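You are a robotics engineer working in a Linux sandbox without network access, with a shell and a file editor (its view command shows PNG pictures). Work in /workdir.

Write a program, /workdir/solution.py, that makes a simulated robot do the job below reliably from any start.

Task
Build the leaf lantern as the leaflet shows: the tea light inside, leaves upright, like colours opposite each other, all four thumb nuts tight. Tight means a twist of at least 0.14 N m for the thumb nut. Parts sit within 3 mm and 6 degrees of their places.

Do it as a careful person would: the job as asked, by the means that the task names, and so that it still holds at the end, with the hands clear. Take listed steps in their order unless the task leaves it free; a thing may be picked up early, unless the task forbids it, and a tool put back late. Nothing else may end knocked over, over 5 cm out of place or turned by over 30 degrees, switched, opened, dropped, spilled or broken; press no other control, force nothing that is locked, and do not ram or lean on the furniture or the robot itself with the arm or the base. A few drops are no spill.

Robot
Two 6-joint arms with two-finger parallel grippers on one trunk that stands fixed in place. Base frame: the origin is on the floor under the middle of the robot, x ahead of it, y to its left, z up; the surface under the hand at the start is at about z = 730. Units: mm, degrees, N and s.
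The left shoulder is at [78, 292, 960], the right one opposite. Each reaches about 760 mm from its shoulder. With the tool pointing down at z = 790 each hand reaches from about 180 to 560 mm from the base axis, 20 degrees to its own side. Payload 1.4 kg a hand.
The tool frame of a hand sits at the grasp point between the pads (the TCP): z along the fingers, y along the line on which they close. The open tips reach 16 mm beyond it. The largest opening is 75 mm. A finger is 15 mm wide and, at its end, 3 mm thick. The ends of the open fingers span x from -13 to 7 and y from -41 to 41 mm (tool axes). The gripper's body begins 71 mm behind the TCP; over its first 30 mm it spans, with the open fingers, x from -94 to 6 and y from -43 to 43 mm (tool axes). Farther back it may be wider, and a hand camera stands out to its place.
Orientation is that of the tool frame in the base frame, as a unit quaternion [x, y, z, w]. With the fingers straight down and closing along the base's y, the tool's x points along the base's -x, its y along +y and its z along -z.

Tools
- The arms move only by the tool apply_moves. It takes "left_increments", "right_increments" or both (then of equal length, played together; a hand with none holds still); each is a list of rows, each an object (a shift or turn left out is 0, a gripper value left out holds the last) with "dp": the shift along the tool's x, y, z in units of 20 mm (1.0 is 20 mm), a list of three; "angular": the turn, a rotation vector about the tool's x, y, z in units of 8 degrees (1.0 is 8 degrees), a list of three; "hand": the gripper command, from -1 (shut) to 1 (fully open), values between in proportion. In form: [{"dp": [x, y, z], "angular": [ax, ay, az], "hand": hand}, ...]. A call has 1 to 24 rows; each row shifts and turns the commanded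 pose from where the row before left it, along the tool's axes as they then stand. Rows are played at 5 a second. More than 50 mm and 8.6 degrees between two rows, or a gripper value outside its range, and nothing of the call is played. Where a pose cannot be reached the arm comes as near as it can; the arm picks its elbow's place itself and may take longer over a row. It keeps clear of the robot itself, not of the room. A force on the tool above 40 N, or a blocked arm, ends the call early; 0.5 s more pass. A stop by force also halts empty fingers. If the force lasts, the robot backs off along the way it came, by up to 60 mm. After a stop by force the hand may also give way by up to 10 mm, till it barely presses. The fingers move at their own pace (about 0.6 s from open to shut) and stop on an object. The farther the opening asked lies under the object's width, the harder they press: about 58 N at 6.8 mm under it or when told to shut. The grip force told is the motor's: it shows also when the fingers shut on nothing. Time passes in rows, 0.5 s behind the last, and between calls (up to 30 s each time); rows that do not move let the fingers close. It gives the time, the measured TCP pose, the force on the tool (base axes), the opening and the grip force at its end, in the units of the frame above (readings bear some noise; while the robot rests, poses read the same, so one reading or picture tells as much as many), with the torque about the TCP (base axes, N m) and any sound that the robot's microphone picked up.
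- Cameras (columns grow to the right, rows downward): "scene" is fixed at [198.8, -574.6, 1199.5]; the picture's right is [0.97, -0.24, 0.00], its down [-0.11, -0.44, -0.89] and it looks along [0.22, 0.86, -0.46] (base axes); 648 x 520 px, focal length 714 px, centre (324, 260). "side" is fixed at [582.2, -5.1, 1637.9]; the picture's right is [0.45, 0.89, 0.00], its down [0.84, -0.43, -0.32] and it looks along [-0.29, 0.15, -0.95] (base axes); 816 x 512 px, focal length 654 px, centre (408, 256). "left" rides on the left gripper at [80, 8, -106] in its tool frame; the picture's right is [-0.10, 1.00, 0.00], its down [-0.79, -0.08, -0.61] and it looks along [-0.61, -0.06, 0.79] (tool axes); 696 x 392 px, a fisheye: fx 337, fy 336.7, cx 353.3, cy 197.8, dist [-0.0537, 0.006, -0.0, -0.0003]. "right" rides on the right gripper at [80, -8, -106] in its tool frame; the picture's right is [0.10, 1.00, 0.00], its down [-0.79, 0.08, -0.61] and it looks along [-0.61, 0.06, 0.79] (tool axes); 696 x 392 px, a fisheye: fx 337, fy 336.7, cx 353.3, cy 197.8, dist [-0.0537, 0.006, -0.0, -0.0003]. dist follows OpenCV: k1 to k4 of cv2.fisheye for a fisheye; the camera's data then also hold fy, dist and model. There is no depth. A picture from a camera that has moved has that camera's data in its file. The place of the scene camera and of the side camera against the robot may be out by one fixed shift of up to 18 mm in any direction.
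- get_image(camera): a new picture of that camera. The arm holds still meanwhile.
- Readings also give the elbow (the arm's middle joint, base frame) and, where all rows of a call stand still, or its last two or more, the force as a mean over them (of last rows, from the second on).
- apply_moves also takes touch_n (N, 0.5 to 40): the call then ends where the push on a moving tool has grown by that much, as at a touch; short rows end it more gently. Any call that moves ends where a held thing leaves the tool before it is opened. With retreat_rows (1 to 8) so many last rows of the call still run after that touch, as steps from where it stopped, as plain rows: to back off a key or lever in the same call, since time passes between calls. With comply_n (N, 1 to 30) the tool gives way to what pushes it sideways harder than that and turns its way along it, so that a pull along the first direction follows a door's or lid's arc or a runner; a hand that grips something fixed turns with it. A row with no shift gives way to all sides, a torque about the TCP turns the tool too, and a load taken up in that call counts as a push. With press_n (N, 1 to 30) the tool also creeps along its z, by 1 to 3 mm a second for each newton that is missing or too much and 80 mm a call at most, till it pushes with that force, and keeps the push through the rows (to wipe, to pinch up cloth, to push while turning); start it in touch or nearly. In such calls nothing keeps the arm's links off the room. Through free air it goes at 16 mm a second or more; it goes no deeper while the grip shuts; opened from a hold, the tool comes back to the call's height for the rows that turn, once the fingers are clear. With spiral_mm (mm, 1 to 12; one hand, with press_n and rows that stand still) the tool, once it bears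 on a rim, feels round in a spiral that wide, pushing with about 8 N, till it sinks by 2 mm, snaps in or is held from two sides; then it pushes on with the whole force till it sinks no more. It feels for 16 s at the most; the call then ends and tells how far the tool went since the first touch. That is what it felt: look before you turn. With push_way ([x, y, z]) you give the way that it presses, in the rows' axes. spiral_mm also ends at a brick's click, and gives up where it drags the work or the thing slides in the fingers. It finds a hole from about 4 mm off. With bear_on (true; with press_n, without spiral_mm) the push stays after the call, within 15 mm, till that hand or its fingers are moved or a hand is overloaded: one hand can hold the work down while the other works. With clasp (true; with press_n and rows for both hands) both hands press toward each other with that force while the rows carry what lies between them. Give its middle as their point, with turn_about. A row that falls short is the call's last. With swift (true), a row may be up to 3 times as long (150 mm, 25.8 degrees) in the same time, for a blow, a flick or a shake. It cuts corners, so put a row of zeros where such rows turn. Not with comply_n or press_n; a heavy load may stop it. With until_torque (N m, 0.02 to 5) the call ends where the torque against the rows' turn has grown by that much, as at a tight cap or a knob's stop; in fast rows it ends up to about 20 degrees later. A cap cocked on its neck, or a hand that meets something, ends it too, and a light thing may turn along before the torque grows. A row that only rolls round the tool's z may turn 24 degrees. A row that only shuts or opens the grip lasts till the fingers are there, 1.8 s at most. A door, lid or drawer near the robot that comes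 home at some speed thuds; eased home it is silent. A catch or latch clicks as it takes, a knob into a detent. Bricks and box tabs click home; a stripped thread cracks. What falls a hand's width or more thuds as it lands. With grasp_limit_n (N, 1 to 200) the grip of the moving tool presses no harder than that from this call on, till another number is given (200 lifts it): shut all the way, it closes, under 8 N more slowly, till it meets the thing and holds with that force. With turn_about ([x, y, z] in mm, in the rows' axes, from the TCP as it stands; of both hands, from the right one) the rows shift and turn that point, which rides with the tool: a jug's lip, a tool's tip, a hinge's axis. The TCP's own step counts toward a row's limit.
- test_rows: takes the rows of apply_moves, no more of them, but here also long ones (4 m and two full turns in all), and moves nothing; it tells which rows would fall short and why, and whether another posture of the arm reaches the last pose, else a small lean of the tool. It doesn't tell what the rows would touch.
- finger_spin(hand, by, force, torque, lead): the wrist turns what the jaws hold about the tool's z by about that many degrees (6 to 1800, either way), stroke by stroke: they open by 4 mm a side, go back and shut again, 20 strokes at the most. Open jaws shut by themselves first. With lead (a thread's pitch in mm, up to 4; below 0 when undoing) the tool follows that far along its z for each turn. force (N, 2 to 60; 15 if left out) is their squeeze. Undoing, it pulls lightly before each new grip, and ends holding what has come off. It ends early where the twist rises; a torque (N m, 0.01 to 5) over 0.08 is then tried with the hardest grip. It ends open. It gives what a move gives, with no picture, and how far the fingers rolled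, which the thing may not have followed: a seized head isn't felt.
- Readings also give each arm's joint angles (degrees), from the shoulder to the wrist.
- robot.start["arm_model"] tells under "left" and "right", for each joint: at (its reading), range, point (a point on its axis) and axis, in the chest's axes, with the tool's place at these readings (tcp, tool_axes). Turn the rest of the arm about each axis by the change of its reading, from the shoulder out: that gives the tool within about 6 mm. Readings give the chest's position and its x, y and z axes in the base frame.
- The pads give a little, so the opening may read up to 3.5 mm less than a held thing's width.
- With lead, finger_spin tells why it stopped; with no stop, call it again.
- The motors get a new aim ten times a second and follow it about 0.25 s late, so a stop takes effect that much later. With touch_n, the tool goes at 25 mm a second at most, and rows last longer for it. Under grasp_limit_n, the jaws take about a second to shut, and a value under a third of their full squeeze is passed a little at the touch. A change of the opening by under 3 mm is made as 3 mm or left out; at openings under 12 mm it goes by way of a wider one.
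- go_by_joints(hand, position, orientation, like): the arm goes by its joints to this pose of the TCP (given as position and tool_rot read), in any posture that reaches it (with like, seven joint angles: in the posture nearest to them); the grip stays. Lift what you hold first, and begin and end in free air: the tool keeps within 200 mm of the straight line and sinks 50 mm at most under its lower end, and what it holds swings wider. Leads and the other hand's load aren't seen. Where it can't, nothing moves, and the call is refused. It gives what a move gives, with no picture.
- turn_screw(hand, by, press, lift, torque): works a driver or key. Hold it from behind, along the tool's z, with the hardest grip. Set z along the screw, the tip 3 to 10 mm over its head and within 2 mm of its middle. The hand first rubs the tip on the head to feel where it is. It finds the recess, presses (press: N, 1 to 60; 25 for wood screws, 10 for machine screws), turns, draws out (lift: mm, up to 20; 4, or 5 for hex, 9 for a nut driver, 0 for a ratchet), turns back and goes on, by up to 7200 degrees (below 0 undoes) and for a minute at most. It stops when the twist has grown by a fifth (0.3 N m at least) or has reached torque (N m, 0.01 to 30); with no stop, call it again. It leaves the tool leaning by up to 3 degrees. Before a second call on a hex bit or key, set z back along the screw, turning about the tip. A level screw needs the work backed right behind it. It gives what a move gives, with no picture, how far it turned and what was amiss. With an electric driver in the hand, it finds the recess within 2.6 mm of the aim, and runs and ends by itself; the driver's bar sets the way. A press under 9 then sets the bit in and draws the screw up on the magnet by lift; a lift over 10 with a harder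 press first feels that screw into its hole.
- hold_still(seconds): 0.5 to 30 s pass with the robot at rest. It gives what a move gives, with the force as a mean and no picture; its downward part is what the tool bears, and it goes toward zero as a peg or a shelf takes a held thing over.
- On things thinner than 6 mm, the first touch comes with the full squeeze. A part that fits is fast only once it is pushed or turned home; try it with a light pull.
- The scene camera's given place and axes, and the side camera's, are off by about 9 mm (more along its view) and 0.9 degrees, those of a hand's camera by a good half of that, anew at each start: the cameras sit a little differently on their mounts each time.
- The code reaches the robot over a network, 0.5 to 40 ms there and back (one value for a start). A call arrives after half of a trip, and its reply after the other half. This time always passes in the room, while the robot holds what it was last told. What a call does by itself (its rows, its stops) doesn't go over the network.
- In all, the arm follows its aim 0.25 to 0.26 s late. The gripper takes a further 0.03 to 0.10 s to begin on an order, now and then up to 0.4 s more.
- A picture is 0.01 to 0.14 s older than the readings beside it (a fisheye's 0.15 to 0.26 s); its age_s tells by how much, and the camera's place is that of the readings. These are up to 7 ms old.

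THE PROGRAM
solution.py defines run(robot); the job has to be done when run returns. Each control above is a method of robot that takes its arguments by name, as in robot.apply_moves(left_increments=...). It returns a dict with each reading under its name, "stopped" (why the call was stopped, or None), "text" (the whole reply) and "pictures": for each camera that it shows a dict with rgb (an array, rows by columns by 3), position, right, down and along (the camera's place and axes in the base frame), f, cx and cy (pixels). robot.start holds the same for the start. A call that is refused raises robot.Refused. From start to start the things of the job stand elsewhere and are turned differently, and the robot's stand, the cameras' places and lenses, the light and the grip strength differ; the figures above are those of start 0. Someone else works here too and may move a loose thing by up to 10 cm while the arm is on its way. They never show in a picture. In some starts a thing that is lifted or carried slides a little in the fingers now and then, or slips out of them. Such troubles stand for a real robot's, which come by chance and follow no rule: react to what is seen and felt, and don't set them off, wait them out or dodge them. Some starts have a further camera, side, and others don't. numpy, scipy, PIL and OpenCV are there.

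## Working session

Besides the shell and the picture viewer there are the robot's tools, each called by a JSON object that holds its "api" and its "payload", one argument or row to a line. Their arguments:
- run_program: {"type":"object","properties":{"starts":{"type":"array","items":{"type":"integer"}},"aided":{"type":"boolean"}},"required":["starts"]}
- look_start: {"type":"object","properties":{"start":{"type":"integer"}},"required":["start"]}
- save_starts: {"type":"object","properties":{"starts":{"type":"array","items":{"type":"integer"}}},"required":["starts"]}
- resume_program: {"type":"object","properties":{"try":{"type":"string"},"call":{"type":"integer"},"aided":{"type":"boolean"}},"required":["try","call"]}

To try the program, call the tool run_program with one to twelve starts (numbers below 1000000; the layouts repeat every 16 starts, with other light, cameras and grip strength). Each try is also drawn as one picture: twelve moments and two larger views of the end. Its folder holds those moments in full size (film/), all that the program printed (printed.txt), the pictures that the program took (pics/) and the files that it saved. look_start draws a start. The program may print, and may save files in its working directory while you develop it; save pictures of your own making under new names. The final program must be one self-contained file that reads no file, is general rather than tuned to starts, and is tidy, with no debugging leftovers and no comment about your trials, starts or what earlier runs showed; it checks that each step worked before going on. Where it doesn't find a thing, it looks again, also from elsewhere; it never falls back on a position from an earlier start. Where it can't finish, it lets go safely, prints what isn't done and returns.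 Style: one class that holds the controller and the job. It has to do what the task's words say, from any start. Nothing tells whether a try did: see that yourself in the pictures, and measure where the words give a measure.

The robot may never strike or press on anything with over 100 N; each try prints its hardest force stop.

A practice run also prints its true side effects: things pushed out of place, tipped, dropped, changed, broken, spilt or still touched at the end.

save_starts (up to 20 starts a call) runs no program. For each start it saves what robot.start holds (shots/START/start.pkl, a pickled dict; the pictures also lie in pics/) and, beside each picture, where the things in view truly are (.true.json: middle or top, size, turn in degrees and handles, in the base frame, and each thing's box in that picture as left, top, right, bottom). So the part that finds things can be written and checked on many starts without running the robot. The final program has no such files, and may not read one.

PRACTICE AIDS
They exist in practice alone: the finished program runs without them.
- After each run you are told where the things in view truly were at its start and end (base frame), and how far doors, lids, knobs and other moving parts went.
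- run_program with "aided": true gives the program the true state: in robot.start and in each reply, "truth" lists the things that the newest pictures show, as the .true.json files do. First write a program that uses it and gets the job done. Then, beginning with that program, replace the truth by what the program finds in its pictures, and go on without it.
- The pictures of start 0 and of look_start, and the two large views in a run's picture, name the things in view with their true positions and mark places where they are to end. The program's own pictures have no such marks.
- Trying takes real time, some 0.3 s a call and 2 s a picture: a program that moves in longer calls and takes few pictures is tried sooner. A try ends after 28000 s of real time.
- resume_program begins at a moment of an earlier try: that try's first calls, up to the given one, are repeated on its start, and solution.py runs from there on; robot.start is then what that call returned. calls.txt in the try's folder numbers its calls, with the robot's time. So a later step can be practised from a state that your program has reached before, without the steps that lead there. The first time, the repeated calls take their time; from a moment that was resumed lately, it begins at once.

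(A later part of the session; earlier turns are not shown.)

```bash
cd /workdir; cat src/h_handle*
```

```text
    # ------------------------------------------------------------------------ taking and putting

    def stand_by(self, hand, work):
        """Sets the hand to watch the lantern, if there is a place for it clear of the other one's work."""
        goal, self.arms[hand].watching = self.lookout(hand, work), False
        if goal is not None:
            self.travel(hand, goal, 75)
            self.arms[hand].watching = True

    def watch(self, hand, name, reaches=(6, 3, 2), give=1.0, doubt=0.0):
        """A look at the part and at the lantern. Returns whether the part is seen where it is thought to be.

        A held part of which less than the share doubt fits is also sought where it may have slid to."""
        part, base = self.parts[name], self.parts["base"]
        near = length((self.where(name) - self.where("base"))[:2, 3]) < 120
        views = [self.snap(other) for other in ([hand, OTHER[hand]] if near and self.arms[OTHER[hand]].watching else [hand])]
        names = list(dict.fromkeys([name, *self.family("base")]))
        before = part.local
        self.study(views, names, reaches, {name: give * np.array(part.slack)})
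        share, marks = self.agreement("base")
        if share < 0.6 and marks > 60 and not base.parent:
            guesses = [nudged(base.local, [*shift, 0, 0, yaw]) for yaw in (0, -6, 6) for shift in [(0, 0, 0), *(7 * circle(4))]]
            found = self.candidates([self.freeze(copy(view)) for view in views], base.kind.stance, base.local[:3, 3], 120, 120)
            guesses += [upright([*frame[:2, 3], base.local[2, 3]], yaw_of(base.local) + wrap(yaw_of(frame) - yaw_of(base.local), 90))
                        for _, frame in found[:4]]
            self.regain(views, "base", guesses)
            self.study(views, names)
        if not part.parent and name in PANES and self.agreement(name)[0] < 0.85:
            self.regain(views, name, swayed(before if part.rest is None else part.rest, 1, 3, 5), 0.04)
            self.study(views, names)
        elif not part.parent and name != "base" and self.agreement(name)[0] < 0.6:
            if self.regain(views, name, [shifted(before, shift) for shift in [0, *(3 * circle(6)), *(7 * circle(8))]]):
                part.rest = None
            self.study(views, names)
        elif part.slack is ON_ROD and self.agreement(name)[0] < 0.6:
            self.regain(views, name, [shifted(before, shift) for shift in 1.2 * circle(5)])
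            self.study(views, names)
        if part.parent in HANDS and self.agreement(name)[0] < doubt and (len(views) > 1 or name not in PANES):
            down = inverse(self.where(hand))[:3, :3] @ -Z
            guesses = [pose(PAD + drop * down, turn(angle * Y)) @ pose(-PAD) @ part.local for drop in (0, -4, 4, 8, 13) for angle in (0, -7, 7, -15, 15)]
            self.regain(views, name, guesses, 0.04, 0.78 if part.form.dark else 0.6)
            self.study(views, names)
        return self.agreement(name)[0] > 0.45

    def steer(self, hand, goal, within=0.7):
        """Short moves until the readings put the hand at the goal. Returns whether any was needed."""
        for count in range(4):
            error = twist_between(goal, self.where(hand))
            if length(error[:3] * np.sqrt(1 - 0.9 * goal[2, :3] ** 2)) < within and length(error[3:]) < 1.2 * within:
                break
            self.correct(hand, goal, 0.8 if length(error) < 4 else 1.0)
            lead = length((self.arms[hand].aim - self.reading(hand))[:2, 3])
            if self.reply[hand + "_force"][2] > 8 or lead > (25 if self.arms[hand].load == "base" else 14):
                self.bar(hand, goal, "is held up by something")
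        return count > 0

    def approach(self, hand, goal, opening, name):
        """Travels to a pose over the part. Where other things stand close by, it ends higher and comes down by sight."""
        ignored = [name] if self.parts[name].kind.small or lean_of(self.where(name)) < 30 else []
        top = shifted(goal, self.clear_height(hand, goal, opening, *ignored) * Z)
        self.travel(hand, top, opening)
        if top[2, 3] > goal[2, 3]:
            self.watch(hand, "base", (10, 6, 3, 2))
            self.steer(hand, top, 2.5)
            self.correct(hand, goal, pace=15)

    def close_on(self, hand, name, squeeze=FULL_SQUEEZE):
        kind = self.parts[name].kind
        self.arms[hand].release = kind.release
        self.set_opening(hand, 0, grasp_limit_n=squeeze)
        if not -min(3, 0.6 * kind.width) < self.width(hand) - kind.width < (4.5 if squeeze == FULL_SQUEEZE else 7):
            self.lose(name, "was not between the fingers")

    def reach_for(self, hand, name, grip):
        """Brings the open fingers round the part by sight."""
        kind = self.parts[name].kind
        self.make_room(hand, [self.where(name) @ grip])
        self.approach(hand, shifted(self.where(name) @ grip, kind.rise * Z), kind.opening, name)
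        for share, give, reaches in ((1, 3, (12, 6, 3, 2)), (0.45, 1, (6, 3, 2))):
            if share < 1:
                self.correct(hand, shifted(self.where(name) @ grip, share * kind.rise * Z))
            if not self.watch(hand, name, reaches, give):
                if self.agreement(name)[1] < 8:
                    self.bar(hand, self.where(name) @ grip, f"does not see the {kind.title}")
                self.lose(name, "is not where it was")
        self.correct(hand, self.where(name) @ grip, pace=12)
        self.watch(hand, name)
        self.steer(hand, self.where(name) @ grip, 1.0)

    def pick(self, hand, name, grip):
        """Grips the part where it is seen, and lifts it.

        A pane that only a slanted hand reaches would jam in its slot: it is pinched lightly and kept upright until it is out."""
        part, arm = self.parts[name], self.arms[hand]
        if arm.load == name:
            return
        self.reach_for(hand, name, grip)
        self.handled = name
        part.haunts.append(lying(part.parent, part.local, part.slack, part.rest))
        askew, frame = name in PANES and abs(grip[2, 1]) > 0.03, self.where(name)
        taken = inverse(frame) @ self.where(hand)
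        self.close_on(hand, name, PINCH if askew else FULL_SQUEEZE)
        part.rest = None
        if not askew:
            self.watch(hand, name)
            taken = inverse(self.where(name)) @ self.where(hand)
        part.parent, part.local = hand, inverse(centred(taken, name in POSTS + PANES))
        part.slack, arm.load, arm.held_width = IN_GRIP, name, min(self.width(hand), part.kind.width)
        if askew:
            for height in (0, 0, 6, 12, 18, 26, part.kind.lift):
                self.correct(hand, upright(frame[:3, 3] + height * Z, yaw_of(frame)) @ taken)
            self.set_opening(hand, 0, grasp_limit_n=FULL_SQUEEZE)
        else:
            self.run_rows(hand, [shifted(arm.aim, part.kind.lift * Z)], pace=15, rest=2)
        self.watch(hand, name, give=2, doubt=0.6)

    def offset(self, name, seat):
        """How far the part is from the seat, along the axes of what bears that."""
        return (self.where(name) - self.seat_pose(seat))[:3, 3] @ self.where(seat.parent)[:3, :3]

    def over(self, name, seat, shift):
        """Pose of the hand that has its part so far from the seat."""
        return self.where(seat.parent) @ shifted(seat.frame, shift) @ inverse(self.parts[name].local)

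    def line_up(self, hand, name, seat, shift, within=0.7):
        """Brings the held part there by sight."""
        for attempt in range(4):
            if not self.steer(hand, self.over(name, seat, shift), within) and attempt:
                break
            self.watch(hand, name, doubt=0.8)

    def insert(self, hand, name, seat):
        """Lowers the held part into its seat. Returns the seat, turned as the part now sits in it."""
        part = self.parts[name]
        strain, spin = self.best_turn(hand, name, inverse(part.local), seat, self.skylines(name), part.kind.release)
        if strain == np.inf:
            raise self.Trouble(f"the {part.kind.title} cannot be put there as it is held")
        seat = copy(seat)
        seat.frame = seat.frame @ spin
        part.haunts += [seated(seat)] if seat.entry else []
        top = seat.hover + self.clear_height(hand, self.over(name, seat, seat.hover * Z), self.width(hand))
        work = [self.over(name, seat, height * Z) for height in (0, seat.hover, top)]
        self.make_room(hand, work)
        self.travel(hand, work[2])
        if seat.parent and not self.arms[OTHER[hand]].watching:
            self.stand_by(OTHER[hand], work)
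            self.travel(hand, work[2])
        self.watch(hand, name, (10, 6, 3, 2), 2, 0.95)
        self.steer(hand, self.over(name, seat, top * Z), 4)
        for trial in [(0, 0, 0), (0, 0, 0), *(0.8 * circle(5))]:
            self.line_up(hand, name, seat, trial + (seat.entry + 3) * Z, 0.7 if seat.entry else 2)
            push = self.offset(name, seat)[2] - max(seat.entry - 6, -2)
            self.run_rows(hand, [shifted(self.arms[hand].aim, -push * Z)], pace=3)
            self.watch(hand, name)
            offset = self.offset(name, seat)
            if offset[2] < max(seat.entry - 3, 1.7) and (length(offset[:2]) < 1.8 or not seat.sweep):
                break
            self.go(hand, self.over(name, seat, (seat.entry + 5) * Z))
        else:
            self.bar(hand, work[0], f"does not get the {part.kind.title} in")
        for height in (80, 45, 18, 6, -2, -2):
            if height < min(seat.entry - 8, self.offset(name, seat)[2] - 3.5):
                self.correct(hand, self.over(name, seat, height * Z), pace=8 if height > 0 else 3, touch_n=16)
                self.watch(hand, name)
                if self.offset(name, seat)[2] > height + 8:
                    break
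        if self.offset(name, seat)[2] > (1.8 if seat.parent else 3.5) or seat.entry and length(self.offset(name, seat)[:2]) > 5:
            self.bar(hand, work[0], f"does not get the {part.kind.title} right down")
        return seat

    def let_go(self, hand, name, seat):
        """Opens the fingers, draws the hand out, and sees where the part has stayed."""
        part, self.arms[hand].load = self.parts[name], None
        self.attach(name, seat.parent)
        if seat.entry:
            part.slack, part.rest = SEATED, seat.frame
        elif lean_of(part.local) < 30:
            part.slack = TIPPED if name == "base" else FLAT
            part.local = upright([*part.local[:2, 3], 0 if seat.free else seat.frame[2, 3]], yaw_of(part.local))
        self.set_opening(hand, part.kind.release)
        self.back_off(hand)
        if lean_of(part.local) >= 30 or not self.watch(hand, name, (8, 4, 2)):
            self.lose(name, "has not stayed as it was put")

    def back_off(self, hand):
        height = self.clear_height(hand, self.where(hand), self.width(hand))
        if height:
            self.go(hand, shifted(self.where(hand), height * Z), pace=20)

    def take_fallen(self, name):
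        part, plan = self.parts[name], self.plan_righting(name)
        if not plan:
            self.handled = None
            self.make_way(name)
            self.lose(name, "lies where no hand can take it")
        part.local, part.rest, part.slack = plan.frame, plan.frame, PROPPED / 2
        self.pick(plan.hand, name, plan.grip)
        self.back_off(plan.hand)

    def set_aside(self, name, onward=None):
        """Stands a part on a free spot, from where it is easily taken."""
        plan, spot = self.plan_aside(name, onward)
        if not plan and not self.parts[name].parent:
            self.take_fallen(name)
            plan, spot = self.plan_aside(name, onward)
        if not plan:
            raise self.Trouble(f"there is no place to put the {self.parts[name].kind.title} down")
        self.pick(plan.hand, name, plan.grip)
        self.let_go(plan.hand, name, self.insert(plan.hand, name, spot))

    def fetch(self, names, seat):
        """Takes whichever of these parts goes best to the seat; by way of a free spot where no grip suits both ends."""
        for _ in range(3):
            best = SimpleNamespace(cost=np.inf, hand=None)
            names = [self.handled] if self.handled in names else names
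            for name in names:
                best = min(best, self.plan(name, seat, best.cost), key=lambda plan: plan.cost)
            if best.hand:
                work = [shifted(best.goal, share * seat.hover * Z) for share in (0, 0.5, 1)]
                self.stand_by(OTHER[best.hand], work + [shifted(self.where(best.name) @ best.grip, height * Z) for height in (0, 60)])
                self.pick(best.hand, best.name, best.grip)
                return best.hand, best.name
            self.set_aside(min(names, key=lambda name: self.ease(name, self.where(name), self.skylines(name))), seat)
        raise self.Trouble(f"no hand can take the {self.parts[names[0]].kind.title} to its place")

    def drag_base(self, site):
        """Slides the bare base toward the site by the rod that lags most, until the base has swung too far round behind it."""
        base, target = self.parts["base"], seat(site, hover=30, parent=None)
        way = unit((site - base.local)[:3, 3] * [1, 1, 0])
        costs = np.array([cost - way @ (place(site, tool[:3, 3]) / 3 - place(base.local, tool[:3, 3]) / 4.5) for cost, tool in base.kind.grips])
        lags = [(cost, tool) for cost, (_, tool) in zip(costs - costs.min(), base.kind.grips)]
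        plan = self.plan("base", target, grips=lags)
        if not plan.hand:
            raise self.Trouble("no hand can move the base")
        self.make_room(plan.hand, [plan.goal])
        self.reach_for(plan.hand, "base", plan.grip)
        self.close_on(plan.hand, "base")
        base.slack, goal, swung = TIPPED, self.where(plan.hand), abs(yaw_of(base.local) - yaw_of(site))
        for _ in range(30):
            step = (site - base.local)[:3, 3] * [1, 1, 0]
            if length(step) < 4 or abs(yaw_of(base.local) - yaw_of(site)) > max(9, swung + 3):
                break
            goal, before = shifted(goal, step * min(1, 14 / length(step))), self.where(plan.hand)
            self.correct(plan.hand, goal, pace=8)
            base.local = shifted(base.local, (self.where(plan.hand) - before)[:3, 3] * [1, 1, 0])
            self.watch(plan.hand, "base", (14, 8, 4, 2), 4)
        self.let_go(plan.hand, "base", target)

    def carry_lantern(self, site):
        """Carries the closed lantern by its collar, just clear of the board, to the site."""
        base, target = self.parts["base"], seat(site, hover=30, parent=None)
        plan = self.plan("base", target)
        if not plan.hand:
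            raise self.Trouble("no hand can move the lantern")
        self.make_room(plan.hand, [plan.goal])
        self.pick(plan.hand, "base", plan.grip)
        start = upright([*self.where("base")[:2, 3], 0], yaw_of(self.where("base")))
        count = int(length(twist_between(start, site)) / 40) + 1
        for step in range(count):
            frame = shifted(between(start, site, (step + 1) / count), base.kind.lift * Z)
            self.correct(plan.hand, frame @ inverse(base.local), pace=8, swing=3)
            self.watch(plan.hand, "base")
        self.line_up(plan.hand, "base", target, 4 * Z, 0.9)
        self.put_lantern_down(plan.hand)
        self.stand_by(OTHER[plan.hand], [plan.goal, self.where(plan.hand)])
        self.watch(plan.hand, "base")

    def make_way(self, name):
        """Carries the lantern away from a part that lies too close beside it, if enough nuts hold it together."""
        nuts = [nut for nut in NUTS if nut in self.family("base")]
        if len(nuts) > 1 and self.site_clear_of(name) is not None:
            for nut in nuts:
                self.run_down(nut)
            site = self.site_clear_of(name)
            if site is not None:
                self.carry_lantern(site)

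    def put_lantern_down(self, hand):
        self.run_rows(hand, [shifted(self.arms[hand].aim, -(self.where("base")[2, 3] + 4) * Z)], pace=3)
        self.let_go(hand, "base", seat(pose(MAT), parent=None))
```

```bash
cd /workdir; cat src/j_job.py src/i_nuts.py src/f_survey.py
```

```text
    # ------------------------------------------------------------------------ the job

    def attempt(self, step, *arguments):
        """Does a step; after any trouble, frees the hands from the work and begins the step anew."""
        for tries in range(1, TRIES + 1):
            try:
                if tries > 1:
                    self.recover()
                return step(*arguments)
            except self.Trouble:
                if tries == TRIES:
                    raise

    def recover(self):
        for hand, arm in self.arms.items():
            if arm.load == "base":
                self.put_lantern_down(hand)
            if not arm.load and self.width(hand) < arm.release - 3:
                self.set_opening(hand, arm.release)
            self.back_off(hand)
            arm.aim = self.reading(hand)

    def find_missing(self):
        for name in list(self.missing):
            self.search(name)

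    def waiting(self, names):
        """Those of the parts that are not yet built in."""
        return [name for name in names if name not in self.family("base")]

    def install(self, names, seat):
        """Builds one of these parts in at the seat, unless one is there. Returns its name."""
        self.find_missing()
        for name in names:
            if name in self.family("base") and length(self.offset(name, seat)[:2]) < 10:
                return name
        hand, name = self.fetch(self.waiting(names), seat)
        seat = self.insert(hand, name, seat)
        if name in NUTS:
            self.start_nut(hand, name, seat)
        else:
            self.let_go(hand, name, seat)
        return name

    def fasten(self, seat, tight):
        name = self.install(NUTS, seat)
        self.run_down(name)
        if tight:
            self.tighten(name)

    def light_if_handy(self):
        """Puts the tea light in while the base is still on its mat, if that is easily reached."""
        self.find_missing()
        if self.plan("light", LIGHT_SEAT, 15).hand:
            self.install(["light"], LIGHT_SEAT)

    def clear_site(self):
        """Moves what lies in the way of the base, or would be too close beside the lantern to be taken."""
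        self.find_missing()
        moving = length(self.site - self.where("base")).max() > 15
        for name in [arm.load for arm in self.arms.values() if arm.load]:
            self.set_aside(name)
        for name in self.loose():
            if moving and self.in_lane([name], self.site) or self.ease(name, self.where(name), self.surroundings(name, self.site)) > 14:
                self.set_aside(name)

    def bring_to(self, site, move, within):
        """Moves the base in that way until it is within so many mm and degrees of the site."""
        for _ in range(4):
            if length(twist_between(site, self.where("base"))) > within:
                move(site)

    def crown(self):
        """Takes the lantern back to its mat, and puts the dome on."""
        self.find_missing()
        if self.waiting(["dome"]):
            self.clear_site()
            with suppress(self.Trouble):
                self.attempt(self.bring_to, self.site, self.carry_lantern, 2)
        self.install(["dome"], DOME_SEAT)

    def build(self):
        """The steps of the leaflet. Yields the name of each before it is done."""
        yield "the tea light"
        self.survey()
        self.site = self.choose_site()
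        self.attempt(self.light_if_handy)
        self.attempt(self.clear_site)
        self.attempt(self.bring_to, self.site, self.drag_base, 14)
        self.attempt(self.install, ["light"], LIGHT_SEAT)
        yield "the posts"
        for place_for_post in POST_SEATS:
            self.attempt(self.install, POSTS, place_for_post)
        yield "the panes"
        first = self.attempt(self.install, PANES, PANE_SEATS[0])
        alike = [name for name in PANES if (name in self.red) == (first in self.red)]
        for place_for_pane in PANE_SEATS[1:3]:
            self.attempt(self.install, [name for name in PANES if name not in alike], place_for_pane)
        self.attempt(self.install, alike, PANE_SEATS[3])
        yield "the roof"
        self.attempt(self.install, ["roof"], ROOF_PLACE)
        self.parts["base"].kind = KINDS["lantern"]
        yield "the thumb nuts"
        for place_for_nut in NUT_SEATS:
            self.attempt(self.install, NUTS, place_for_nut)
        for tight, place_for_nut in product((False, True, True), NUT_SEATS):
            self.attempt(self.fasten, place_for_nut, tight)
        yield "the dome"
        self.site = pose(MAT)
        self.attempt(self.crown)

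    def stand_down(self):
        """Puts down what the hands hold, and takes them clear of the work."""
        self.recover()
        for arm in self.arms.values():
            if arm.load:
                self.set_aside(arm.load)
        for hand in HANDS:
            self.park(hand)

    def work(self):
        begun = []
        try:
            for step in self.build():
                begun.append(step)
            print("The lantern is built.")
        except (self.Trouble, self.robot.Refused) as trouble:
            print(f"The lantern is not finished: {begun[-1]} and all after that are not done, because {trouble}.")
        with suppress(self.Trouble, self.robot.Refused):
            if "base" in self.parts:
                self.attempt(self.stand_down)

    # ------------------------------------------------------------------------ turning the nuts

    def rod_axis(self, name, height=None):
        """A frame on the rod that bears the nut, square with the base, at the nut's foot or at that height."""
        x, y, z = self.parts[name].local[:3, 3]
        return self.where("base") @ pose([50 * np.sign(x), 50 * np.sign(y), height or max(z, NUT_DOWN + 1.5)])

    def on_nut(self, plan, yaw):
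        """Pose of the hand on the nut. In the course of a stroke it draws the lantern back by as much as that has crept."""
        return shifted(self.rod_axis(plan.name), (plan.first - yaw) * plan.pull) @ upright([0, 0, 0], yaw) @ plan.grip

    def round_rod(self, plan, first, last, step):
        """Aims that take the hand round the nut from the first yaw to the last."""
        return [self.reading_for(plan.hand, self.on_nut(plan, yaw)) for yaw in np.linspace(first, last, int(abs(last - first) / step) + 2)]

    def stroke(self, plan, first, last, press=2):
        """Turns the gripped nut, with the command press mm too low. Returns the twist beyond what is read while it runs free."""
        part, twists = self.parts[plan.name], self.twists[plan.name]
        self.run_rows(plan.hand, [shifted(aim, -press * Z) for aim in self.round_rod(plan, first, last, 12)], rest=2, swing=12.4, swift=True)
        self.turned[plan.name] += (first - last) / 360
        part.local = pose([*50 * np.sign(part.local[:2, 3]), max(part.local[2, 3] - PITCH * (first - last) / 360, NUT_DOWN)], part.local[:3, :3])
        twists.append(self.reply[plan.hand + "_torque"][2])
        return twists[-1] - np.median(twists)

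    def take_nut(self, plan, look=True):
        """Closes the fingers on a nut that is on its rod."""
        if look:
            if not self.watch(plan.hand, plan.name, (10, 6, 3, 2)) and self.turned[plan.name] < 2:
                self.lose(plan.name, "is not on its rod")
            if length(twist_between(self.on_nut(plan, plan.first), self.where(plan.hand))[:3]) > 6:
                self.steer(plan.hand, shifted(self.on_nut(plan, plan.first), 22 * Z), 2)
                self.correct(plan.hand, self.on_nut(plan, plan.first), pace=12)
                self.watch(plan.hand, plan.name)
        plan.pull = np.clip(plan.anchor - self.rod_axis(plan.name)[:3, 3], -4, 4) * [1, 1, 0] / (plan.first - plan.last)
        self.steer(plan.hand, self.on_nut(plan, plan.first), 1.4)
        self.set_opening(plan.hand, 0, grasp_limit_n=FULL_SQUEEZE if plan.pin is None else NUT_SQUEEZE)
        if abs(self.width(plan.hand) - self.parts[plan.name].kind.width) > 3:
            self.bar(plan.hand, self.on_nut(plan, plan.first), "has missed the thumb nut")

    def leave_nut(self, plan, yaw):
        """Takes the push and the twist off the nut, and opens the fingers."""
        self.go(plan.hand, self.on_nut(plan, yaw + 2), rest=0)
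        self.set_opening(plan.hand, self.arms[plan.hand].release)

    def start_nut(self, hand, name, seat):
        """Gives the nut that has just been set on its rod a first turn, and leaves it there."""
        part, yaw = self.parts[name], yaw_of(seat.frame)
        plan = SimpleNamespace(name=name, hand=hand, grip=inverse(part.local), first=yaw, pull=0)
        vars(part).update(seated(seat))
        self.twists[name], self.turned[name], self.arms[hand].load = [], 0.0, None
        self.stroke(plan, yaw, yaw - seat.sweep, 3)
        self.leave_nut(plan, yaw - seat.sweep)
        if not self.watch(hand, name):
            self.lose(name, "has not stayed on its rod")
        self.back_off(hand)

    def pin_down(self, hand, pin):
        """Presses the closed fingertips on the roof, so that the lantern does not turn with a nut."""
        spot, self.arms[hand].release = inverse(self.where("base")) @ pin, 0
        self.watch(hand, "roof", (8, 4, 2))
        self.steer(hand, self.where("base") @ spot, 2.5)
        self.run_rows(hand, [shifted(self.arms[hand].aim, -9 * Z)], pace=4)
        for _ in range(3):
            if self.reply[hand + "_force"][2] < 9:
                self.run_rows(hand, [shifted(self.arms[hand].aim, -3 * Z)])

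    def come_to_nut(self, name, pinned):
        """Brings one hand over the nut, and the other one onto the roof or out of the way. Returns the plan for the strokes."""
        plan = self.plan_strokes(name, pinned)
        hand, helper = plan.hand, OTHER[plan.hand]
        self.arms[hand].release, self.arms[helper].watching = 34, False
        above = shifted(self.on_nut(plan, plan.first), 25 * Z)
        self.make_room(hand, [self.on_nut(plan, yaw) for yaw in np.linspace(plan.first, plan.last, 5)], 34)
        self.travel(hand, above, 34)
        if plan.pin is not None:
            self.travel(helper, shifted(plan.pin, 20 * Z), 0, clearance=4)
            self.travel(hand, above, 34, clearance=4)
            self.pin_down(helper, plan.pin)
        return plan

    def swing_back(self, plan, yaw):
        self.run_rows(plan.hand, self.round_rod(plan, yaw, plan.first, 14), swing=15, swift=True)

    def run_down(self, name):
        """Runs a nut down its rod in long strokes, until it is near the roof."""
        if self.turned[name] > FREE_TURNS - 0.1:
            return
        plan = self.come_to_nut(name, False)
        while True:
            self.take_nut(plan)
            last = max(plan.last, plan.first - 360 * (FREE_TURNS - self.turned[name]))
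            if self.stroke(plan, plan.first, last) > 0.15:
                self.turned[name] = FREE_TURNS
            self.leave_nut(plan, last)
            if self.turned[name] > FREE_TURNS - 0.1:
                return self.back_off(plan.hand)
            self.swing_back(plan, last)

    def tighten(self, name):
        """Turns a nut on in small steps, feeling the twist after each, until it is tight."""
        plan = self.come_to_nut(name, True)
        press, felt = 11 if plan.pin is None else 2, [0.0]
        for count in range(int(4 * 360 / (plan.first - plan.last))):
            self.take_nut(plan, count % 2 == 0 or plan.pin is None)
            yaw, tight = plan.first, False
            while yaw > plan.last and not tight:
                step = min(9 if felt[-1] < 0.2 else 3, yaw - plan.last)
                felt.append(self.stroke(plan, yaw, yaw - step, press))
                yaw, tight = yaw - step, felt[-1] > 1.3 * TIGHT or min(felt[-2:]) > TIGHT or min(felt[-5:]) > 0.8 * TIGHT
            self.leave_nut(plan, yaw)
            if tight:
                for hand in HANDS:
                    self.back_off(hand)
                self.watch(plan.hand, name)
                return
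            self.swing_back(plan, yaw)
        raise self.Trouble("the thumb nut does not come tight")

    # ------------------------------------------------------------------------ getting to know the place

    def calibrate_camera(self, hand, views):
        """Finds how the camera sits on the hand from the fingers, the only thing that stays dark in all views."""
        view = self.develop(hand, dict(views[0].lens, rgb=np.max([view.rgb for view in views], 0)))
        self.arms[hand].mount = inverse(self.reading(hand)) @ camera_pose(views[-1].lens)
        parts, self.parts = self.parts, {}
        self.add(hand, shape([]), np.eye(4))
        self.add("fingers", shape([("edge", parts[hand].form.edges)], dark=True), np.eye(4), hand)
        fingers, best = self.parts["fingers"], (0.0, None)
        for shift in product((0, -7, 7), repeat=3):
            fingers.local = pose(shift)
            self.fit([view], {"fingers": (np.eye(4), np.diag(np.square([3.5] * 3 + [0.35] * 3)))}, ["fingers"], (25, 16, 8, 4, 2))
            if fingers.support > best[0] + 0.01:
                best = (fingers.support, fingers.local)
        self.parts = parts
        if best[0] > 0.8:
            self.arms[hand].mount = inverse(best[1]) @ self.arms[hand].mount
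        return best[0] > 0.8

    def lay_out(self, board):
        """Makes this pose of the board the origin of the job's frame."""
        for arm in self.arms.values():
            arm.stand = inverse(board) @ arm.stand
        self.note(self.reply)
        self.add("board", board_shape(), np.eye(4))
        self.add("room", room_shape(), np.eye(4))
        self.add("platform", platform_shape(), inverse(board))
        self.add("base", base_shape(), pose(MAT), slack=FLAT)
        for k in range(4):
            self.add(f"post{k}", post_shape(), pose([-50, 150 + 55 * k, 0]), slack=[0.5, 0.5, 0.05, 0.2, 0.2, 1.5])
            self.add(f"pane{k}", pane_shape(), RACK_SLOTS[k].frame, slack=[1.5, 0.7, 0.05, 3, 0.05, 0.7])
            for part in (self.parts[f"post{k}"], self.parts[f"pane{k}"]):
                part.rest = part.local
                part.haunts = [lying(None, frame, part.slack, part.rest) for frame in swayed(part.rest, 3)]
        for name in ("roof", "dome", "light", *NUTS):
            self.add(name, KINDS[name.rstrip("0123")].form, np.eye(4))
            self.missing[name] = self.parts.pop(name)

    def lock_on(self, view):
        """Fits a view whose pose is still rough. Returns whether the board fits."""
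        hand, landmarks = view.hand, ["board", "base", *(f"post{k}" for k in range(4))]
        prior = self.expected(hand)
        best = (0.0, prior[0])
        for start in (prior[0], inverse(self.spot_board(view)[1]) @ prior[0]):
            for reaches in ((24, 16, 10, 6), ()):
                self.parts[hand].local = start
                if reaches:
                    self.fit([view], {hand: prior}, ["board"], reaches)
                self.fit([view], {hand: prior}, landmarks, (12, 8, 5, 3, 2))
                agreement = sum(self.parts[name].support * self.parts[name].marks for name in landmarks)
                if agreement > best[0] and self.parts["board"].support > 0.7:
                    best = (agreement, self.parts[hand].local)
        self.parts[hand].local = best[1]
        if best[0] > 60:
            self.fit([view], {hand: prior}, landmarks, (2,))
            self.learn(hand, *prior)
        return best[0] > 60

    def get_bearings(self, hand, shots):
        """Finds where the arm stands against the board from pairs of a reply and a view. Returns the views that fit."""
        self.note(shots[-1][0])
        if not self.calibrate_camera(hand, [view for _, view in shots]):
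            return []
        views = []
        if "board" not in self.parts:
            spotted = []
            for reply, view in shots:
                self.note(reply)
                spotted.append(self.spot_board(view))
            self.lay_out(max(spotted, key=lambda entry: entry[0])[1])
        for last in (False, True):
            self.arms[hand].spread = np.diag(ARM_DOUBT ** 2) / (9 if last else 1)
            for reply, view in shots:
                self.note(reply)
                if self.lock_on(view) and last:
                    views.append(self.freeze(copy(view)))
                    self.parts["platform"].local = self.arms[hand].stand
        return views

    def survey(self):
        """Calibrates both hands, and finds the board and all that lies on it."""
        shots = {hand: [] for hand in HANDS}
        for hand in HANDS:
            self.run_rows(hand, [mirrored(hand, *REST)], 75)
        for vantages in (VANTAGES[:7], VANTAGES[7:]):
            views = {}
            for hand in HANDS:
                for vantage in vantages:
                    self.run_rows(hand, [mirrored(hand, *vantage)])
                    shots[hand].append((self.reply, self.snap(hand)))
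                views[hand] = self.get_bearings(hand, shots[hand])
                self.run_rows(hand, [mirrored(hand, *REST)])
            if min(map(len, views.values())) >= 4:
                views = views["left"] + views["right"]
                if all([self.locate(name, views, False) for name in list(self.missing)]) or len(shots["left"]) == len(VANTAGES):
                    self.study(views, ["base", *POSTS, *PANES], (10, 6, 3, 2))
                    self.red = set(sorted(PANES, key=lambda name: self.redness(name, views))[2:])
                    return
        raise self.Trouble("the cameras on the hands do not find the work board")
```

```bash
cd /workdir; cat src/b1_kit.py src/b2_arm.py; cat dev/q6.py; cat dev/q5.py
```

```text
# ---------------------------------------------------------------------------- the kit
# Each part has its origin in the middle of its foot. The board's is in the middle of its top.

BOARD_TOP = 739.0                           # about; in the robot's frame
BOARD, TABLE = np.array([175.0, 360.0]), -9.0  # half the board's size, and the height of the table under it
MAT = np.array([55.0, 0.0, 1.0])            # middle of the mat's top on the board
BASE_TOP, SEAT, ROD_TIP = 15.0, 11.0, 126.0  # heights on the base: its top, its hollows, the rods' tips
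CORNERS = rectangle(50, 50)                 # the rods
POST_HEIGHT, PANE_HEIGHT, NUT_HEIGHT, DOME_PLUG = 100.0, 98.0, 14.1, 10.0
ROOF_PLATE, ROOF_HEIGHT, COLLAR = 5.7, 21.8, 26.0
ROOF_SEAT = SEAT + POST_HEIGHT
NUT_DOWN = ROOF_SEAT + ROOF_PLATE
NUT_LEAD_IN, NUT_GRIP, PITCH = 3.4, 4.0, 1.0  # how far a nut slips on unturned, how high the fingertips hold it, its thread
CELL = 1.5                                  # grid on which things are searched for
PAD = np.array([0.0, 0.0, 7.0])             # middle of the pads in the tool frame


def board_shape():
    return shape(rim(rectangle(95, 95, *MAT[:2]), MAT[2], step=4) + rim(rectangle(*BOARD), 0, step=12))


def room_shape():
    """The racks, and the leaflet that leans back behind the board."""
    pieces = lump(rectangle(18, 108, -50, 232.5), 0, 12)
    for y in (-265, -205):
        pieces += lump(rectangle(83, 6, 62.5, y), 0, 21)
    for step in range(12):
        pieces += lump(rectangle(80, 360, 280 + 13 * step), TABLE, 25 * step + 15)
    return shape(pieces)


def base_shape():
    pieces = block(rectangle(66, 66), 0, BASE_TOP)
    for x, y in CORNERS:
        pieces += barrel(3, BASE_TOP, ROD_TIP - 10, x, y, step=4) + barrel(3, ROD_TIP - 10, ROD_TIP - 1, x, y, step=1.5)
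    return shape(pieces, dark=True)


def post_shape():
    quarter = np.array([[-10, -10], [-2.2, -10], [-2.2, -6], [2.2, -6], [2.2, -10]])
    section = np.vstack([quarter @ turn(Z * angle)[:2, :2].T for angle in (0, 90, 180, 270)])
    square = rectangle(10, 10)
    return shape(rim(section, POST_HEIGHT, 1, 2) + rim(section, 0, -1, 2) + uprights(square, 0, POST_HEIGHT)
                 + lump(square, 0, POST_HEIGHT), dark=True)


def pane_shape():
    """A dark frame round a light window."""
    pieces, window = block(rectangle(43, 1.5), 0, PANE_HEIGHT), np.insert(rectangle(35.5, 41.2), 1, 0, 1)
    for side, k in product((-1, 1), range(4)):
        start, end = window[[k - 1, k]] + [0, 1.5 * side, PANE_HEIGHT / 2]
        pieces += edge(start, end, side * Y, -side * Y - 0.001 * unit(window[k - 1] + window[k]))
    return shape(pieces, dark=True, gloss=0.3)


def roof_shape():
    pieces = block(rectangle(66, 66), 0, ROOF_PLATE) + barrel(COLLAR, ROOF_PLATE, ROOF_HEIGHT)
    pieces += ring(19.9, ROOF_HEIGHT, outward=-1) + ring(COLLAR, ROOF_HEIGHT)
    return shape(pieces, dark=True)


def nut_shape():
    bore = ring(3.3, NUT_HEIGHT, outward=-1, step=1) + ring(3.3, 0, -1, -1, step=1)
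    return shape(drum(10.8, 4, NUT_HEIGHT, 1.5) + bore + ring(6.8, 0, -1, step=2.5) + barrel(6.8, 0, 4))


def light_shape():
    return shape(drum(18.3, 0, 16) + lump(3.5 * circle(6)[:, :2], 16, 33))


def dome_shape():
    cap = np.vstack([radius * circle(16) + height * Z for radius, height in ((29, DOME_PLUG + 1), (23, 17), (8, 22))])
    return shape(ring(29, DOME_PLUG + 1) + ring(5.5, 36.9, step=1) + barrel(6.9, 22, 36, step=1.5) + solid(cap)
                 + lump(18 * circle(12)[:, :2], 0, DOME_PLUG))


def platform_shape():
    """The front of the robot, in its own frame."""
    pieces = lump(rectangle(155, 410), BOARD_TOP, 863)
    for side in (-1, 1):
        pieces += lump(65 * circle(12)[:, :2] + [60, 300 * side], 868, 1030)
    return shape(pieces)


def gripper_shape(opening):
    """The outlines of the fingers as the hand's own camera sees them, and the bulk of the hand."""
    pieces = []
    for side in (-1, 1):
        def at(x, y, z):
            return np.array([x, side * (opening / 2 + y), z])
        tip, knuckle, root = at(7, 2.89, 16), at(7.1, 7.65, -11.7), at(7.05, 21.95, -46.1)
        pieces += edge(tip, knuckle, X, side * Y, 1.5) + edge(knuckle, root, X, side * Y, 1.5)
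        pieces += edge(at(-19, 0.15, -1), at(-48, 2.05, -33), -side * Y, -X + Z, 1.5)
        pieces += edge(at(7, 1.3, 16), at(7, 2.5, 16), X, Z)
        pieces += solid([tip, knuckle, at(7, 0, 16), at(-8, 0, 16), at(-8, 3, 16), at(7, 0, -11.7), at(-29, 1, -11.7), at(-29, 6, -11.7)])
        pieces += solid([knuckle, at(7, 0, -11.7), at(-29, 1, -11.7), at(-29, 6, -11.7), *(at(x, y, -51) for x in (-70, 7) for y in (3, 24))])
        pieces += solid([at(x, y, z) for x in (-94, 7) for y in (3, 25) for z in (-50, -71)])
    pieces += lump(rectangle(50, 44, -44), -101, -68) + lump(36 * circle(8)[:, :2] + [-44, 0], -260, -101)
    pieces += lump(rectangle(38, 12, 30), -132, -108)
    return shape(pieces, dark=True)


def skin(form, spacing=6.0):
    """Points that cover the solids of a shape."""
    points = []
    for body in form.solids:
        for a, b, c in body.points[ConvexHull(body.points).simplices]:
            count = int(max(length(b - a), length(c - a), length(c - b)) / spacing) + 1
            shares = np.array([(i, j) for i in range(count + 1) for j in range(count + 1 - i)]) / count
            points.append(a + shares @ [b - a, c - a])
    points = np.vstack(points)
    return points[np.unique((points / (0.6 * spacing)).round(), axis=0, return_index=True)[1]]


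@lru_cache(maxsize=None)
def gripper_skin(opening):
    return skin(shape([("solid", body) for body in gripper_shape(opening).solids] + lump(rectangle(17, 24, 82), -126, -90)))


def grip(height, tilt, yaw=0.0, roll=0.0):
    """Tool pose in a part's frame with the middle of the pads at that height."""
    return pointing(height * Z, yaw, tilt, roll) @ pose(-PAD)


def grip_above(height, tilt, yaw=0.0):
    """The same, with the lowest corner of the fingers at that height."""
    return grip(height + 9 * np.cos(np.radians(tilt)) + 7.5 * abs(np.sin(np.radians(tilt))), tilt, yaw)


def squared(tool):
    """The grip that this one turns into once the part is free to lie flat against the pads."""
    pads = tool @ pose(PAD)
    return pose(pads[:3, 3], turn(np.degrees(np.cross(pads[:3, 1], unit(pads[:3, 1] * [1, 1, 0])))) @ pads[:3, :3]) @ pose(-PAD)


def centred(tool, square):
    """The same for a grip as it was seen, with the part's axis midway between the pads and, if it is square, a face flat on them."""
    pads = tool @ pose(PAD)
    across = unit(pads[:3, 1] * [1, 1, 0]).round(0 if square else 9)
    return pose(pads[:3, 3] - (pads[:3, 3] @ across) * across, turn(np.degrees(np.cross(pads[:3, 1], across))) @ pads[:3, :3]) @ pose(-PAD)


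def stance(top, height, symmetry):
    """The level outline that a part shows at that height when it stands upright."""
    edges = shape(top).edges
    return SimpleNamespace(edges=edges, height=height, radius=length(edges[:, :2]).max(), yaws=list(np.arange(0, symmetry, 2.5)) or [0.0])


def kind(form, title, material, jaws, rise, lift, symmetry, grips, upright_stance, leans=(), waist=0.0, paint=None):
    """What the robot needs to know about a kind of part.

    jaws holds what they read on it, what they need to go round it, and to leave it; they come down to it from rise mm above; lift
    frees it from where it stands; it looks the same after a turn of symmetry degrees; grips are pairs of a cost and a tool pose in its
    frame. When it has fallen, it rests at one of the leans, and is taken at the height of its waist. paint are points of its material."""
    points = skin(form)
    middle = (points.min(0) + points.max(0)) / 2
    if paint is None:
        paint = points[np.linspace(0, len(points) - 1, 50).astype(int)]
        paint = paint - 1.5 * unit(paint - middle)
    return SimpleNamespace(form=form, skin=points, middle=middle, small=length(points - middle).max() < 40, title=title, material=material,
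                           paint=paint, width=jaws[0], opening=jaws[1], release=jaws[2], rise=rise, lift=lift, grips=grips,
                           turns=[upright([0, 0, 0], yaw) for yaw in range(0, 360, symmetry)], stance=upright_stance, leans=(0, *leans), waist=waist)


def leaning(kind, tool):
    """How a part, held with this grip, stands on the board: a small one leans as far as the hand needs to stay clear of the board."""
    tilt = np.degrees(np.arctan2(-tool[2, 0], -tool[2, 2]))
    lean = pose(rotation=turn(kind.small * (tilt - np.clip(tilt, -30, 44)) * tool[:3, 1]))
    return shifted(lean, -min(place(lean, kind.skin)[:, 2].min(), place(lean @ tool, gripper_skin(kind.release))[:, 2].min() - 1.5) * Z)


def seat(frame, entry=0.0, hover=25.0, parent="base", sweep=0, free=False):
    """A place for a part. From entry mm above, it is guided; it comes down from hover mm above; there it is turned by sweep degrees.
    On a free one it may stand turned any way."""
    return SimpleNamespace(frame=frame, entry=entry, hover=hover, parent=parent, sweep=sweep, free=free)


TILTS = (0, 10, 20, 30, 40, -15, -30)
PLATE = rim(rectangle(66, 66), 0, step=CELL)
COLLAR_GRIPS = [(abs(t - 20) / 5, grip_above(ROOF_PLATE + 2.5, t, yaw)) for t in TILTS[:5] for yaw in range(0, 360, 15)]
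KINDS = {
    "base": kind(base_shape(), "base", "black", (5, 24, 22), 55, 0, 360,
                 [(abs(t - 20) / 5, pose([*corner, 0]) @ grip(90, t, np.degrees(np.arctan2(*-corner[::-1])) + yaw))
                  for t in TILTS[:5] for corner in CORNERS for yaw in range(-75, 76, 25)], stance(PLATE, BASE_TOP, 90)),
    "lantern": kind(base_shape(), "lantern", "black", (50.5, 70, 66), 35, 8, 360,
                    [(cost, pose(ROOF_SEAT * Z) @ tool) for cost, tool in COLLAR_GRIPS], stance(PLATE, ROOF_SEAT + ROOF_PLATE, 90)),
    "light": kind(light_shape(), "tea light", "white", (35.5, 52, 41), 45, 45, 15,
                  [(abs(t - 10) / 5, grip_above(5, t)) for t in (*TILTS, 25, 35)], stance(ring(18.3, 0, step=1), 16, 0), (90, 132), 8,
                  np.vstack([radius * circle(12) + 15 * Z for radius in (8, 12, 16)])),
    "post": kind(post_shape(), "post", "black", (19.3, 35, 30), 48, 45, 90,
                 [(abs(t - 20) / 5 + (h - 70) / 5, grip(h, t)) for t in range(0, 51, 5) for h in (70, 84)],
                 stance(rim(rectangle(10, 10), 0, step=1), POST_HEIGHT, 90), (90,), 76),
    "pane": kind(pane_shape(), "pane", "black", (2.1, 22, 14), 32, 36, 180,
                 [(abs(t - 15) / 5, grip(86, t)) for t in range(0, 51, 5)]
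                 + [(t / 5 + 4 + 0.8 * abs(roll), pointing((PANE_HEIGHT - 3) * Z, 0, t, roll) @ pose(-13 * Z))
                    for t in (0, 10, 20) for roll in range(-21, 22, 2) if abs(roll) > 2],
                 None, (90,), paint=shape(rim(rectangle(40, 46, 0, 49), 0, step=7)).edges[:, [0, 2, 1]]),
    "roof": kind(roof_shape(), "roof", "black", (50.5, 70, 64), 45, 45, 90,
                 [entry for k, entry in enumerate(COLLAR_GRIPS) if k % 24 < 6], stance(PLATE, ROOF_PLATE, 90), (180,)),
    "nut": kind(nut_shape(), "thumb nut", "brass", (20, 35, 32), 45, 45, 15, [(abs(t - 10) / 4, grip_above(NUT_GRIP, t)) for t in TILTS],
                stance(ring(10.8, 0, step=1), NUT_HEIGHT, 0), (90, 180), 9),
    "dome": kind(dome_shape(), "dome", "brass", (12.3, 28, 24), 45, 45, 15, [(abs(t - 15) / 5, grip_above(24, t)) for t in TILTS],
                 stance(ring(29, 0, step=1), DOME_PLUG + 1, 0), (45, 130), 30),
}
POSTS, PANES, NUTS = ([f"{name}{k}" for k in range(4)] for name in ("post", "pane", "nut"))
LIGHT_SEAT = seat(pose(12 * Z), 3, 120)
POST_SEATS = [seat(pose([*CORNERS[k], SEAT]), ROD_TIP - SEAT, 125) for k in (1, 2, 0, 3)]
PANE_SEATS = [seat(upright([x, y, SEAT], 90 * (y == 0)), POST_HEIGHT, 110) for x, y in ((50, 0), (0, 50), (0, -50), (-50, 0))]
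NUT_SEATS = [seat(pose([*CORNERS[k], ROD_TIP - NUT_LEAD_IN]), NUT_LEAD_IN, 18, sweep=60) for k in (1, 3, 2, 0)]
PIN_SPOTS = [turn(Z * yaw) @ [53, along, NUT_DOWN] for yaw in (0, 90, 180, 270) for along in (-20, 0, 20)]
RACK_SLOTS = [seat(upright([-5 + 45 * k, -235, 0], 90), 21, 32, None) for k in range(4)]
ROOF_PLACE = seat(pose(ROOF_SEAT * Z), ROD_TIP - ROOF_SEAT, 25)
DOME_SEAT = seat(pose((ROOF_SEAT + ROOF_HEIGHT - DOME_PLUG) * Z), DOME_PLUG, 22)


# ---------------------------------------------------------------------------- the arms

SHOULDER = np.array([60.1, 300.0, 959.9])
SHOULDER_OFFSET, UPPER_ARM, FOREARM, WRIST_LINK, ELBOW_BEND = 20.0, 264.0, 252.2, 74.0, 13.76
WRIST = np.array([-44.0, 0.0, -166.3])      # in the tool frame
MOTOR = skin(shape(lump(rectangle(32, 31, -62), -34, 34)), 15)   # sticks out of the wrist, and does not roll with the hand
JOINT_LOW, JOINT_HIGH = np.array([-140, -85, 5, -85, 8, -108]), np.array([140, 112, 170, 86, 172, 108])


def joints_of(hand, tool):
    """Joint angles for a tool pose in the robot's frame, and about how many mm it is from a limit."""
    wrist = place(tool, WRIST) - SHOULDER * [1, SIDE[hand], 1]
    heading = np.degrees(np.arctan2(wrist[1], wrist[0]))
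    axes = turn(-Z * heading) @ tool[:3, :3]
    pitch = np.arctan2(-axes[2, 2], axes[0, 2])
    out = np.hypot(*wrist[:2]) - SHOULDER_OFFSET - WRIST_LINK * np.cos(pitch)
    up = wrist[2] + WRIST_LINK * np.sin(pitch)
    span = np.hypot(out, up)
    elbow = np.arccos(np.clip((span ** 2 - UPPER_ARM ** 2 - FOREARM ** 2) / (2 * UPPER_ARM * FOREARM), -1, 1))
    lift = np.arctan2(out, up) - np.arctan2(FOREARM * np.sin(elbow), UPPER_ARM + FOREARM * np.cos(elbow))
    back = -np.array([np.sin(pitch), 0, np.cos(pitch)]) @ axes
    lift, elbow, pitch, swing, roll = np.degrees([lift, elbow, pitch, np.arcsin(axes[1, 2]), np.arctan2(-back[1], back[0])])
    elbow += ELBOW_BEND
    angles = np.array([heading, lift, elbow, pitch + 90 - lift - elbow, 90 - swing, roll])
    return angles, min(UPPER_ARM + FOREARM - span, 4 * np.minimum(angles - JOINT_LOW, JOINT_HIGH - angles).min())


def tool_of(hand, angles):
    """Tool pose in the robot's frame for these joint angles."""
    heading, lift, elbow, bend, swing, roll = angles
    slopes = np.radians([lift, lift + elbow - ELBOW_BEND, lift + elbow + bend])
    links = np.array([UPPER_ARM, FOREARM, WRIST_LINK])
    wrist = turn(Z * heading) @ [SHOULDER_OFFSET + links @ np.sin(slopes), 0, links @ np.cos(slopes)]
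    axes = turn(Z * heading) @ turn(Y * (lift + elbow + bend)) @ turn(X * (swing - 90)) @ turn(Z * roll)
    return pose(SHOULDER * [1, SIDE[hand], 1] + wrist - axes @ WRIST, axes)


def arcs(hand, start, end):
    """Ways from one posture to another, as rows of joint angles, each with how high it arches; the flattest first."""
    shares = np.linspace(0, 1, 41)[1:, None]
    yield 0, start + shares * (end - start)
    for rise, (ramp, wait) in product((6, 12, 20, 30), ((0.4, 0.12), (0.15, 0.045), (0.25, 0.25))):
        level = start + np.clip((shares - wait) / (1 - 2 * wait), 0, 1) * (end - start)
        arch = rise * np.minimum(np.minimum(shares, 1 - shares) / ramp, 1)
        for draw in (0, 0.35, -0.35):
            yield rise, np.clip(level + arch * [0, -1, draw, draw, 0, 0], JOINT_LOW, JOINT_HIGH)
        raised = [joints_of(hand, shifted(tool_of(hand, angles), 5 * height * Z)) for angles, height in zip(level, arch)]
        if min(margin for _, margin in raised) > 3:
            yield rise, np.array([angles for angles, _ in raised])


def with_motor(bulk, roll):
    """These points of a hand and those of its wrist's motor, in the tool frame."""
    return np.vstack([bulk, WRIST + MOTOR @ turn(Z * roll)])


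def arm_balls(hand, tool, opening):
    """Centres and radii of balls that cover an arm, in the robot's frame."""
    heading, lift, elbow, bend, _, roll = joints_of(hand, tool)[0]
    slopes = np.radians([lift, lift + elbow - ELBOW_BEND, lift + elbow + bend])
    links = np.c_[np.sin(slopes), 0 * slopes, np.cos(slopes)] * np.c_[[UPPER_ARM, FOREARM, WRIST_LINK]]
    steps = np.cumsum(np.repeat(links / np.c_[[6, 6, 2]], [6, 6, 2], 0), 0) + SHOULDER_OFFSET * X
    centres = place(upright(SHOULDER * [1, SIDE[hand], 1], heading), steps)
    own = np.array([[x, side * y, z, radius] for side in (-1, 1) for x, y, z, radius in (
        (-3, opening / 2, 0, 19), (-15, opening / 2 + 5, -38, 30), (-60, opening / 2 + 5, -55, 30), (-15, 22, -85, 38), (-70, 22, -85, 38),
        (-44, 0, -130, 45), (30, 0, -120, 20), (82, 6, -108, 32))] + [[*WRIST + MOTOR.mean(0) @ turn(Z * roll), 42]])
    return np.vstack([np.c_[centres, np.full(len(centres), 55)], np.c_[place(tool, own[:, :3]), own[:, 3]]])


def meets_robot(tool, opening):
    """Whether a hand at this pose, in the robot's frame, would come nearer to the trunk or a shoulder than the arms allow."""
    x, y, z = place(tool, gripper_skin(round(opening))).T
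    return ((x < 169) & (z < 877) | (np.hypot(x - SHOULDER[0], np.abs(y) - SHOULDER[1]) < 75) & (z < 1030)).any()
from rp import *
import time
rng=np.random.default_rng(int(sys.argv[2]))
def anyhow(s,name):
    kind,sk=s.parts[name].kind,s.skylines(name); best=np.inf
    for h,spin,tilt,roll in product((50,30,70,15,85),kind.turns,(90,75,105,60,120,45,135),(0,15,-15,30,-30)):
        tool=s.where(name)@spin@pose(h*Z)@pose(rotation=turn(Z*roll))@grip(0,tilt)
        if tool[2,2]<-.6:
            for t in (tool,tool@pose(rotation=turn(Z*180))):
                lift=max(0,1.5-s.headroom(gripper_skin(kind.opening),[t],sk[0]))
                if lift<9:
                    for hand in HANDS:
                        c=s.strain(hand,shifted(t,lift*Z),kind.rise,kind.opening,sk)
                        if c<np.inf: return True
    return False
tot=np.zeros(4)
for R in sorted(glob.glob('/workdir/runs/'+sys.argv[1]+'*')):
    run=os.path.basename(R)
    marks=[d for d in entries(run) if d['tag']=='mark' and 'light' in d['state']['parts'] and d['state']['parts']['light']['parent']=='base' and not d['state']['missing']
           and 0<sum(d['state']['parts'][p]['parent']=='base' for p in POSTS)<4]
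    out=[]
    for k in range(7):
        d=marks[rng.integers(len(marks))]; s=Dev.__new__(Dev); s.restore(d['state']); s.barred=[]
        name=rng.choice(s.waiting(POSTS)); a=s.where(name)[:3,3]; b=s.where('base')[:3,3]; g=s.skyline(1,[name])
        while True:
            p=(a+(b-a)*rng.uniform(0.1,.9)+rng.normal(size=3)*55+[25,0,0])*[1,1,0]
            f=upright(p+10*Z,rng.uniform(0,360))@pose(rotation=turn(X*90))@pose(-50*Z)
            h=g(place(f,KINDS['post'].skin))
            if h.max()<2 and np.median(h)>=0: break
        vars(s.parts[name]).update(lying(None,f,FLAT))
        r=[s.plan_righting(name) is not None]; r.append(r[0] or anyhow(s,name))
        if not r[0]:
            s.parts['base'].local=pose([0,-900,0]); r+=[s.plan_righting(name) is not None]; r.append(r[1] or r[2] or anyhow(s,name))
            out.append('(%.0f,%.0f d%.0f %s)'%(*place(inverse(s.where('platform')),p)[:2],length(p-b),''.join(str(int(x)) for x in r)))
        else: r+=[1,1]
        tot+=r
    print(run[-3:],*out,flush=True)
print(tot/84)
from rp import *
import time
for run,name in (('036_start302',None),('036_start307',None),('035_start114',None)):
    d=[d for d in entries(run) if d['tag']=='mark' and any(n.startswith('nut') for n in d['state']['missing']) and 'roof' in d['state']['parts']][-1]
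    s=Dev.__new__(Dev); s.restore(d['state']); s.barred=[]
    name=list(s.missing)[0]; s.parts[name]=s.missing.pop(name); s.parts['base'].kind=KINDS['lantern']
    print(run,d['n'],name,brief(s.where(name)),'base',brief(s.where('base')),[n for n in NUTS if n in s.family('base')])
    t=time.time(); site=s.site_clear_of(name); print(' site',brief(site),time.time()-t)
    if site is None:
        for n in s.loose():
            if n!=name and n in NUTS: del s.parts[n]
        site=s.site_clear_of(name); print(' site',brief(site))
    print(' carry',brief(s.plan('base',seat(site,hover=30,parent=None)))[:40])
    s.parts['base'].local=site
    print(' plan',[brief(s.plan(name,x))[:30] for x in NUT_SEATS],brief(s.plan_righting(name))[:60])
    for n in NUTS:
        if n in s.family('base'): print('  ',n,brief(s.plan_strokes(n,True))[:40])
```

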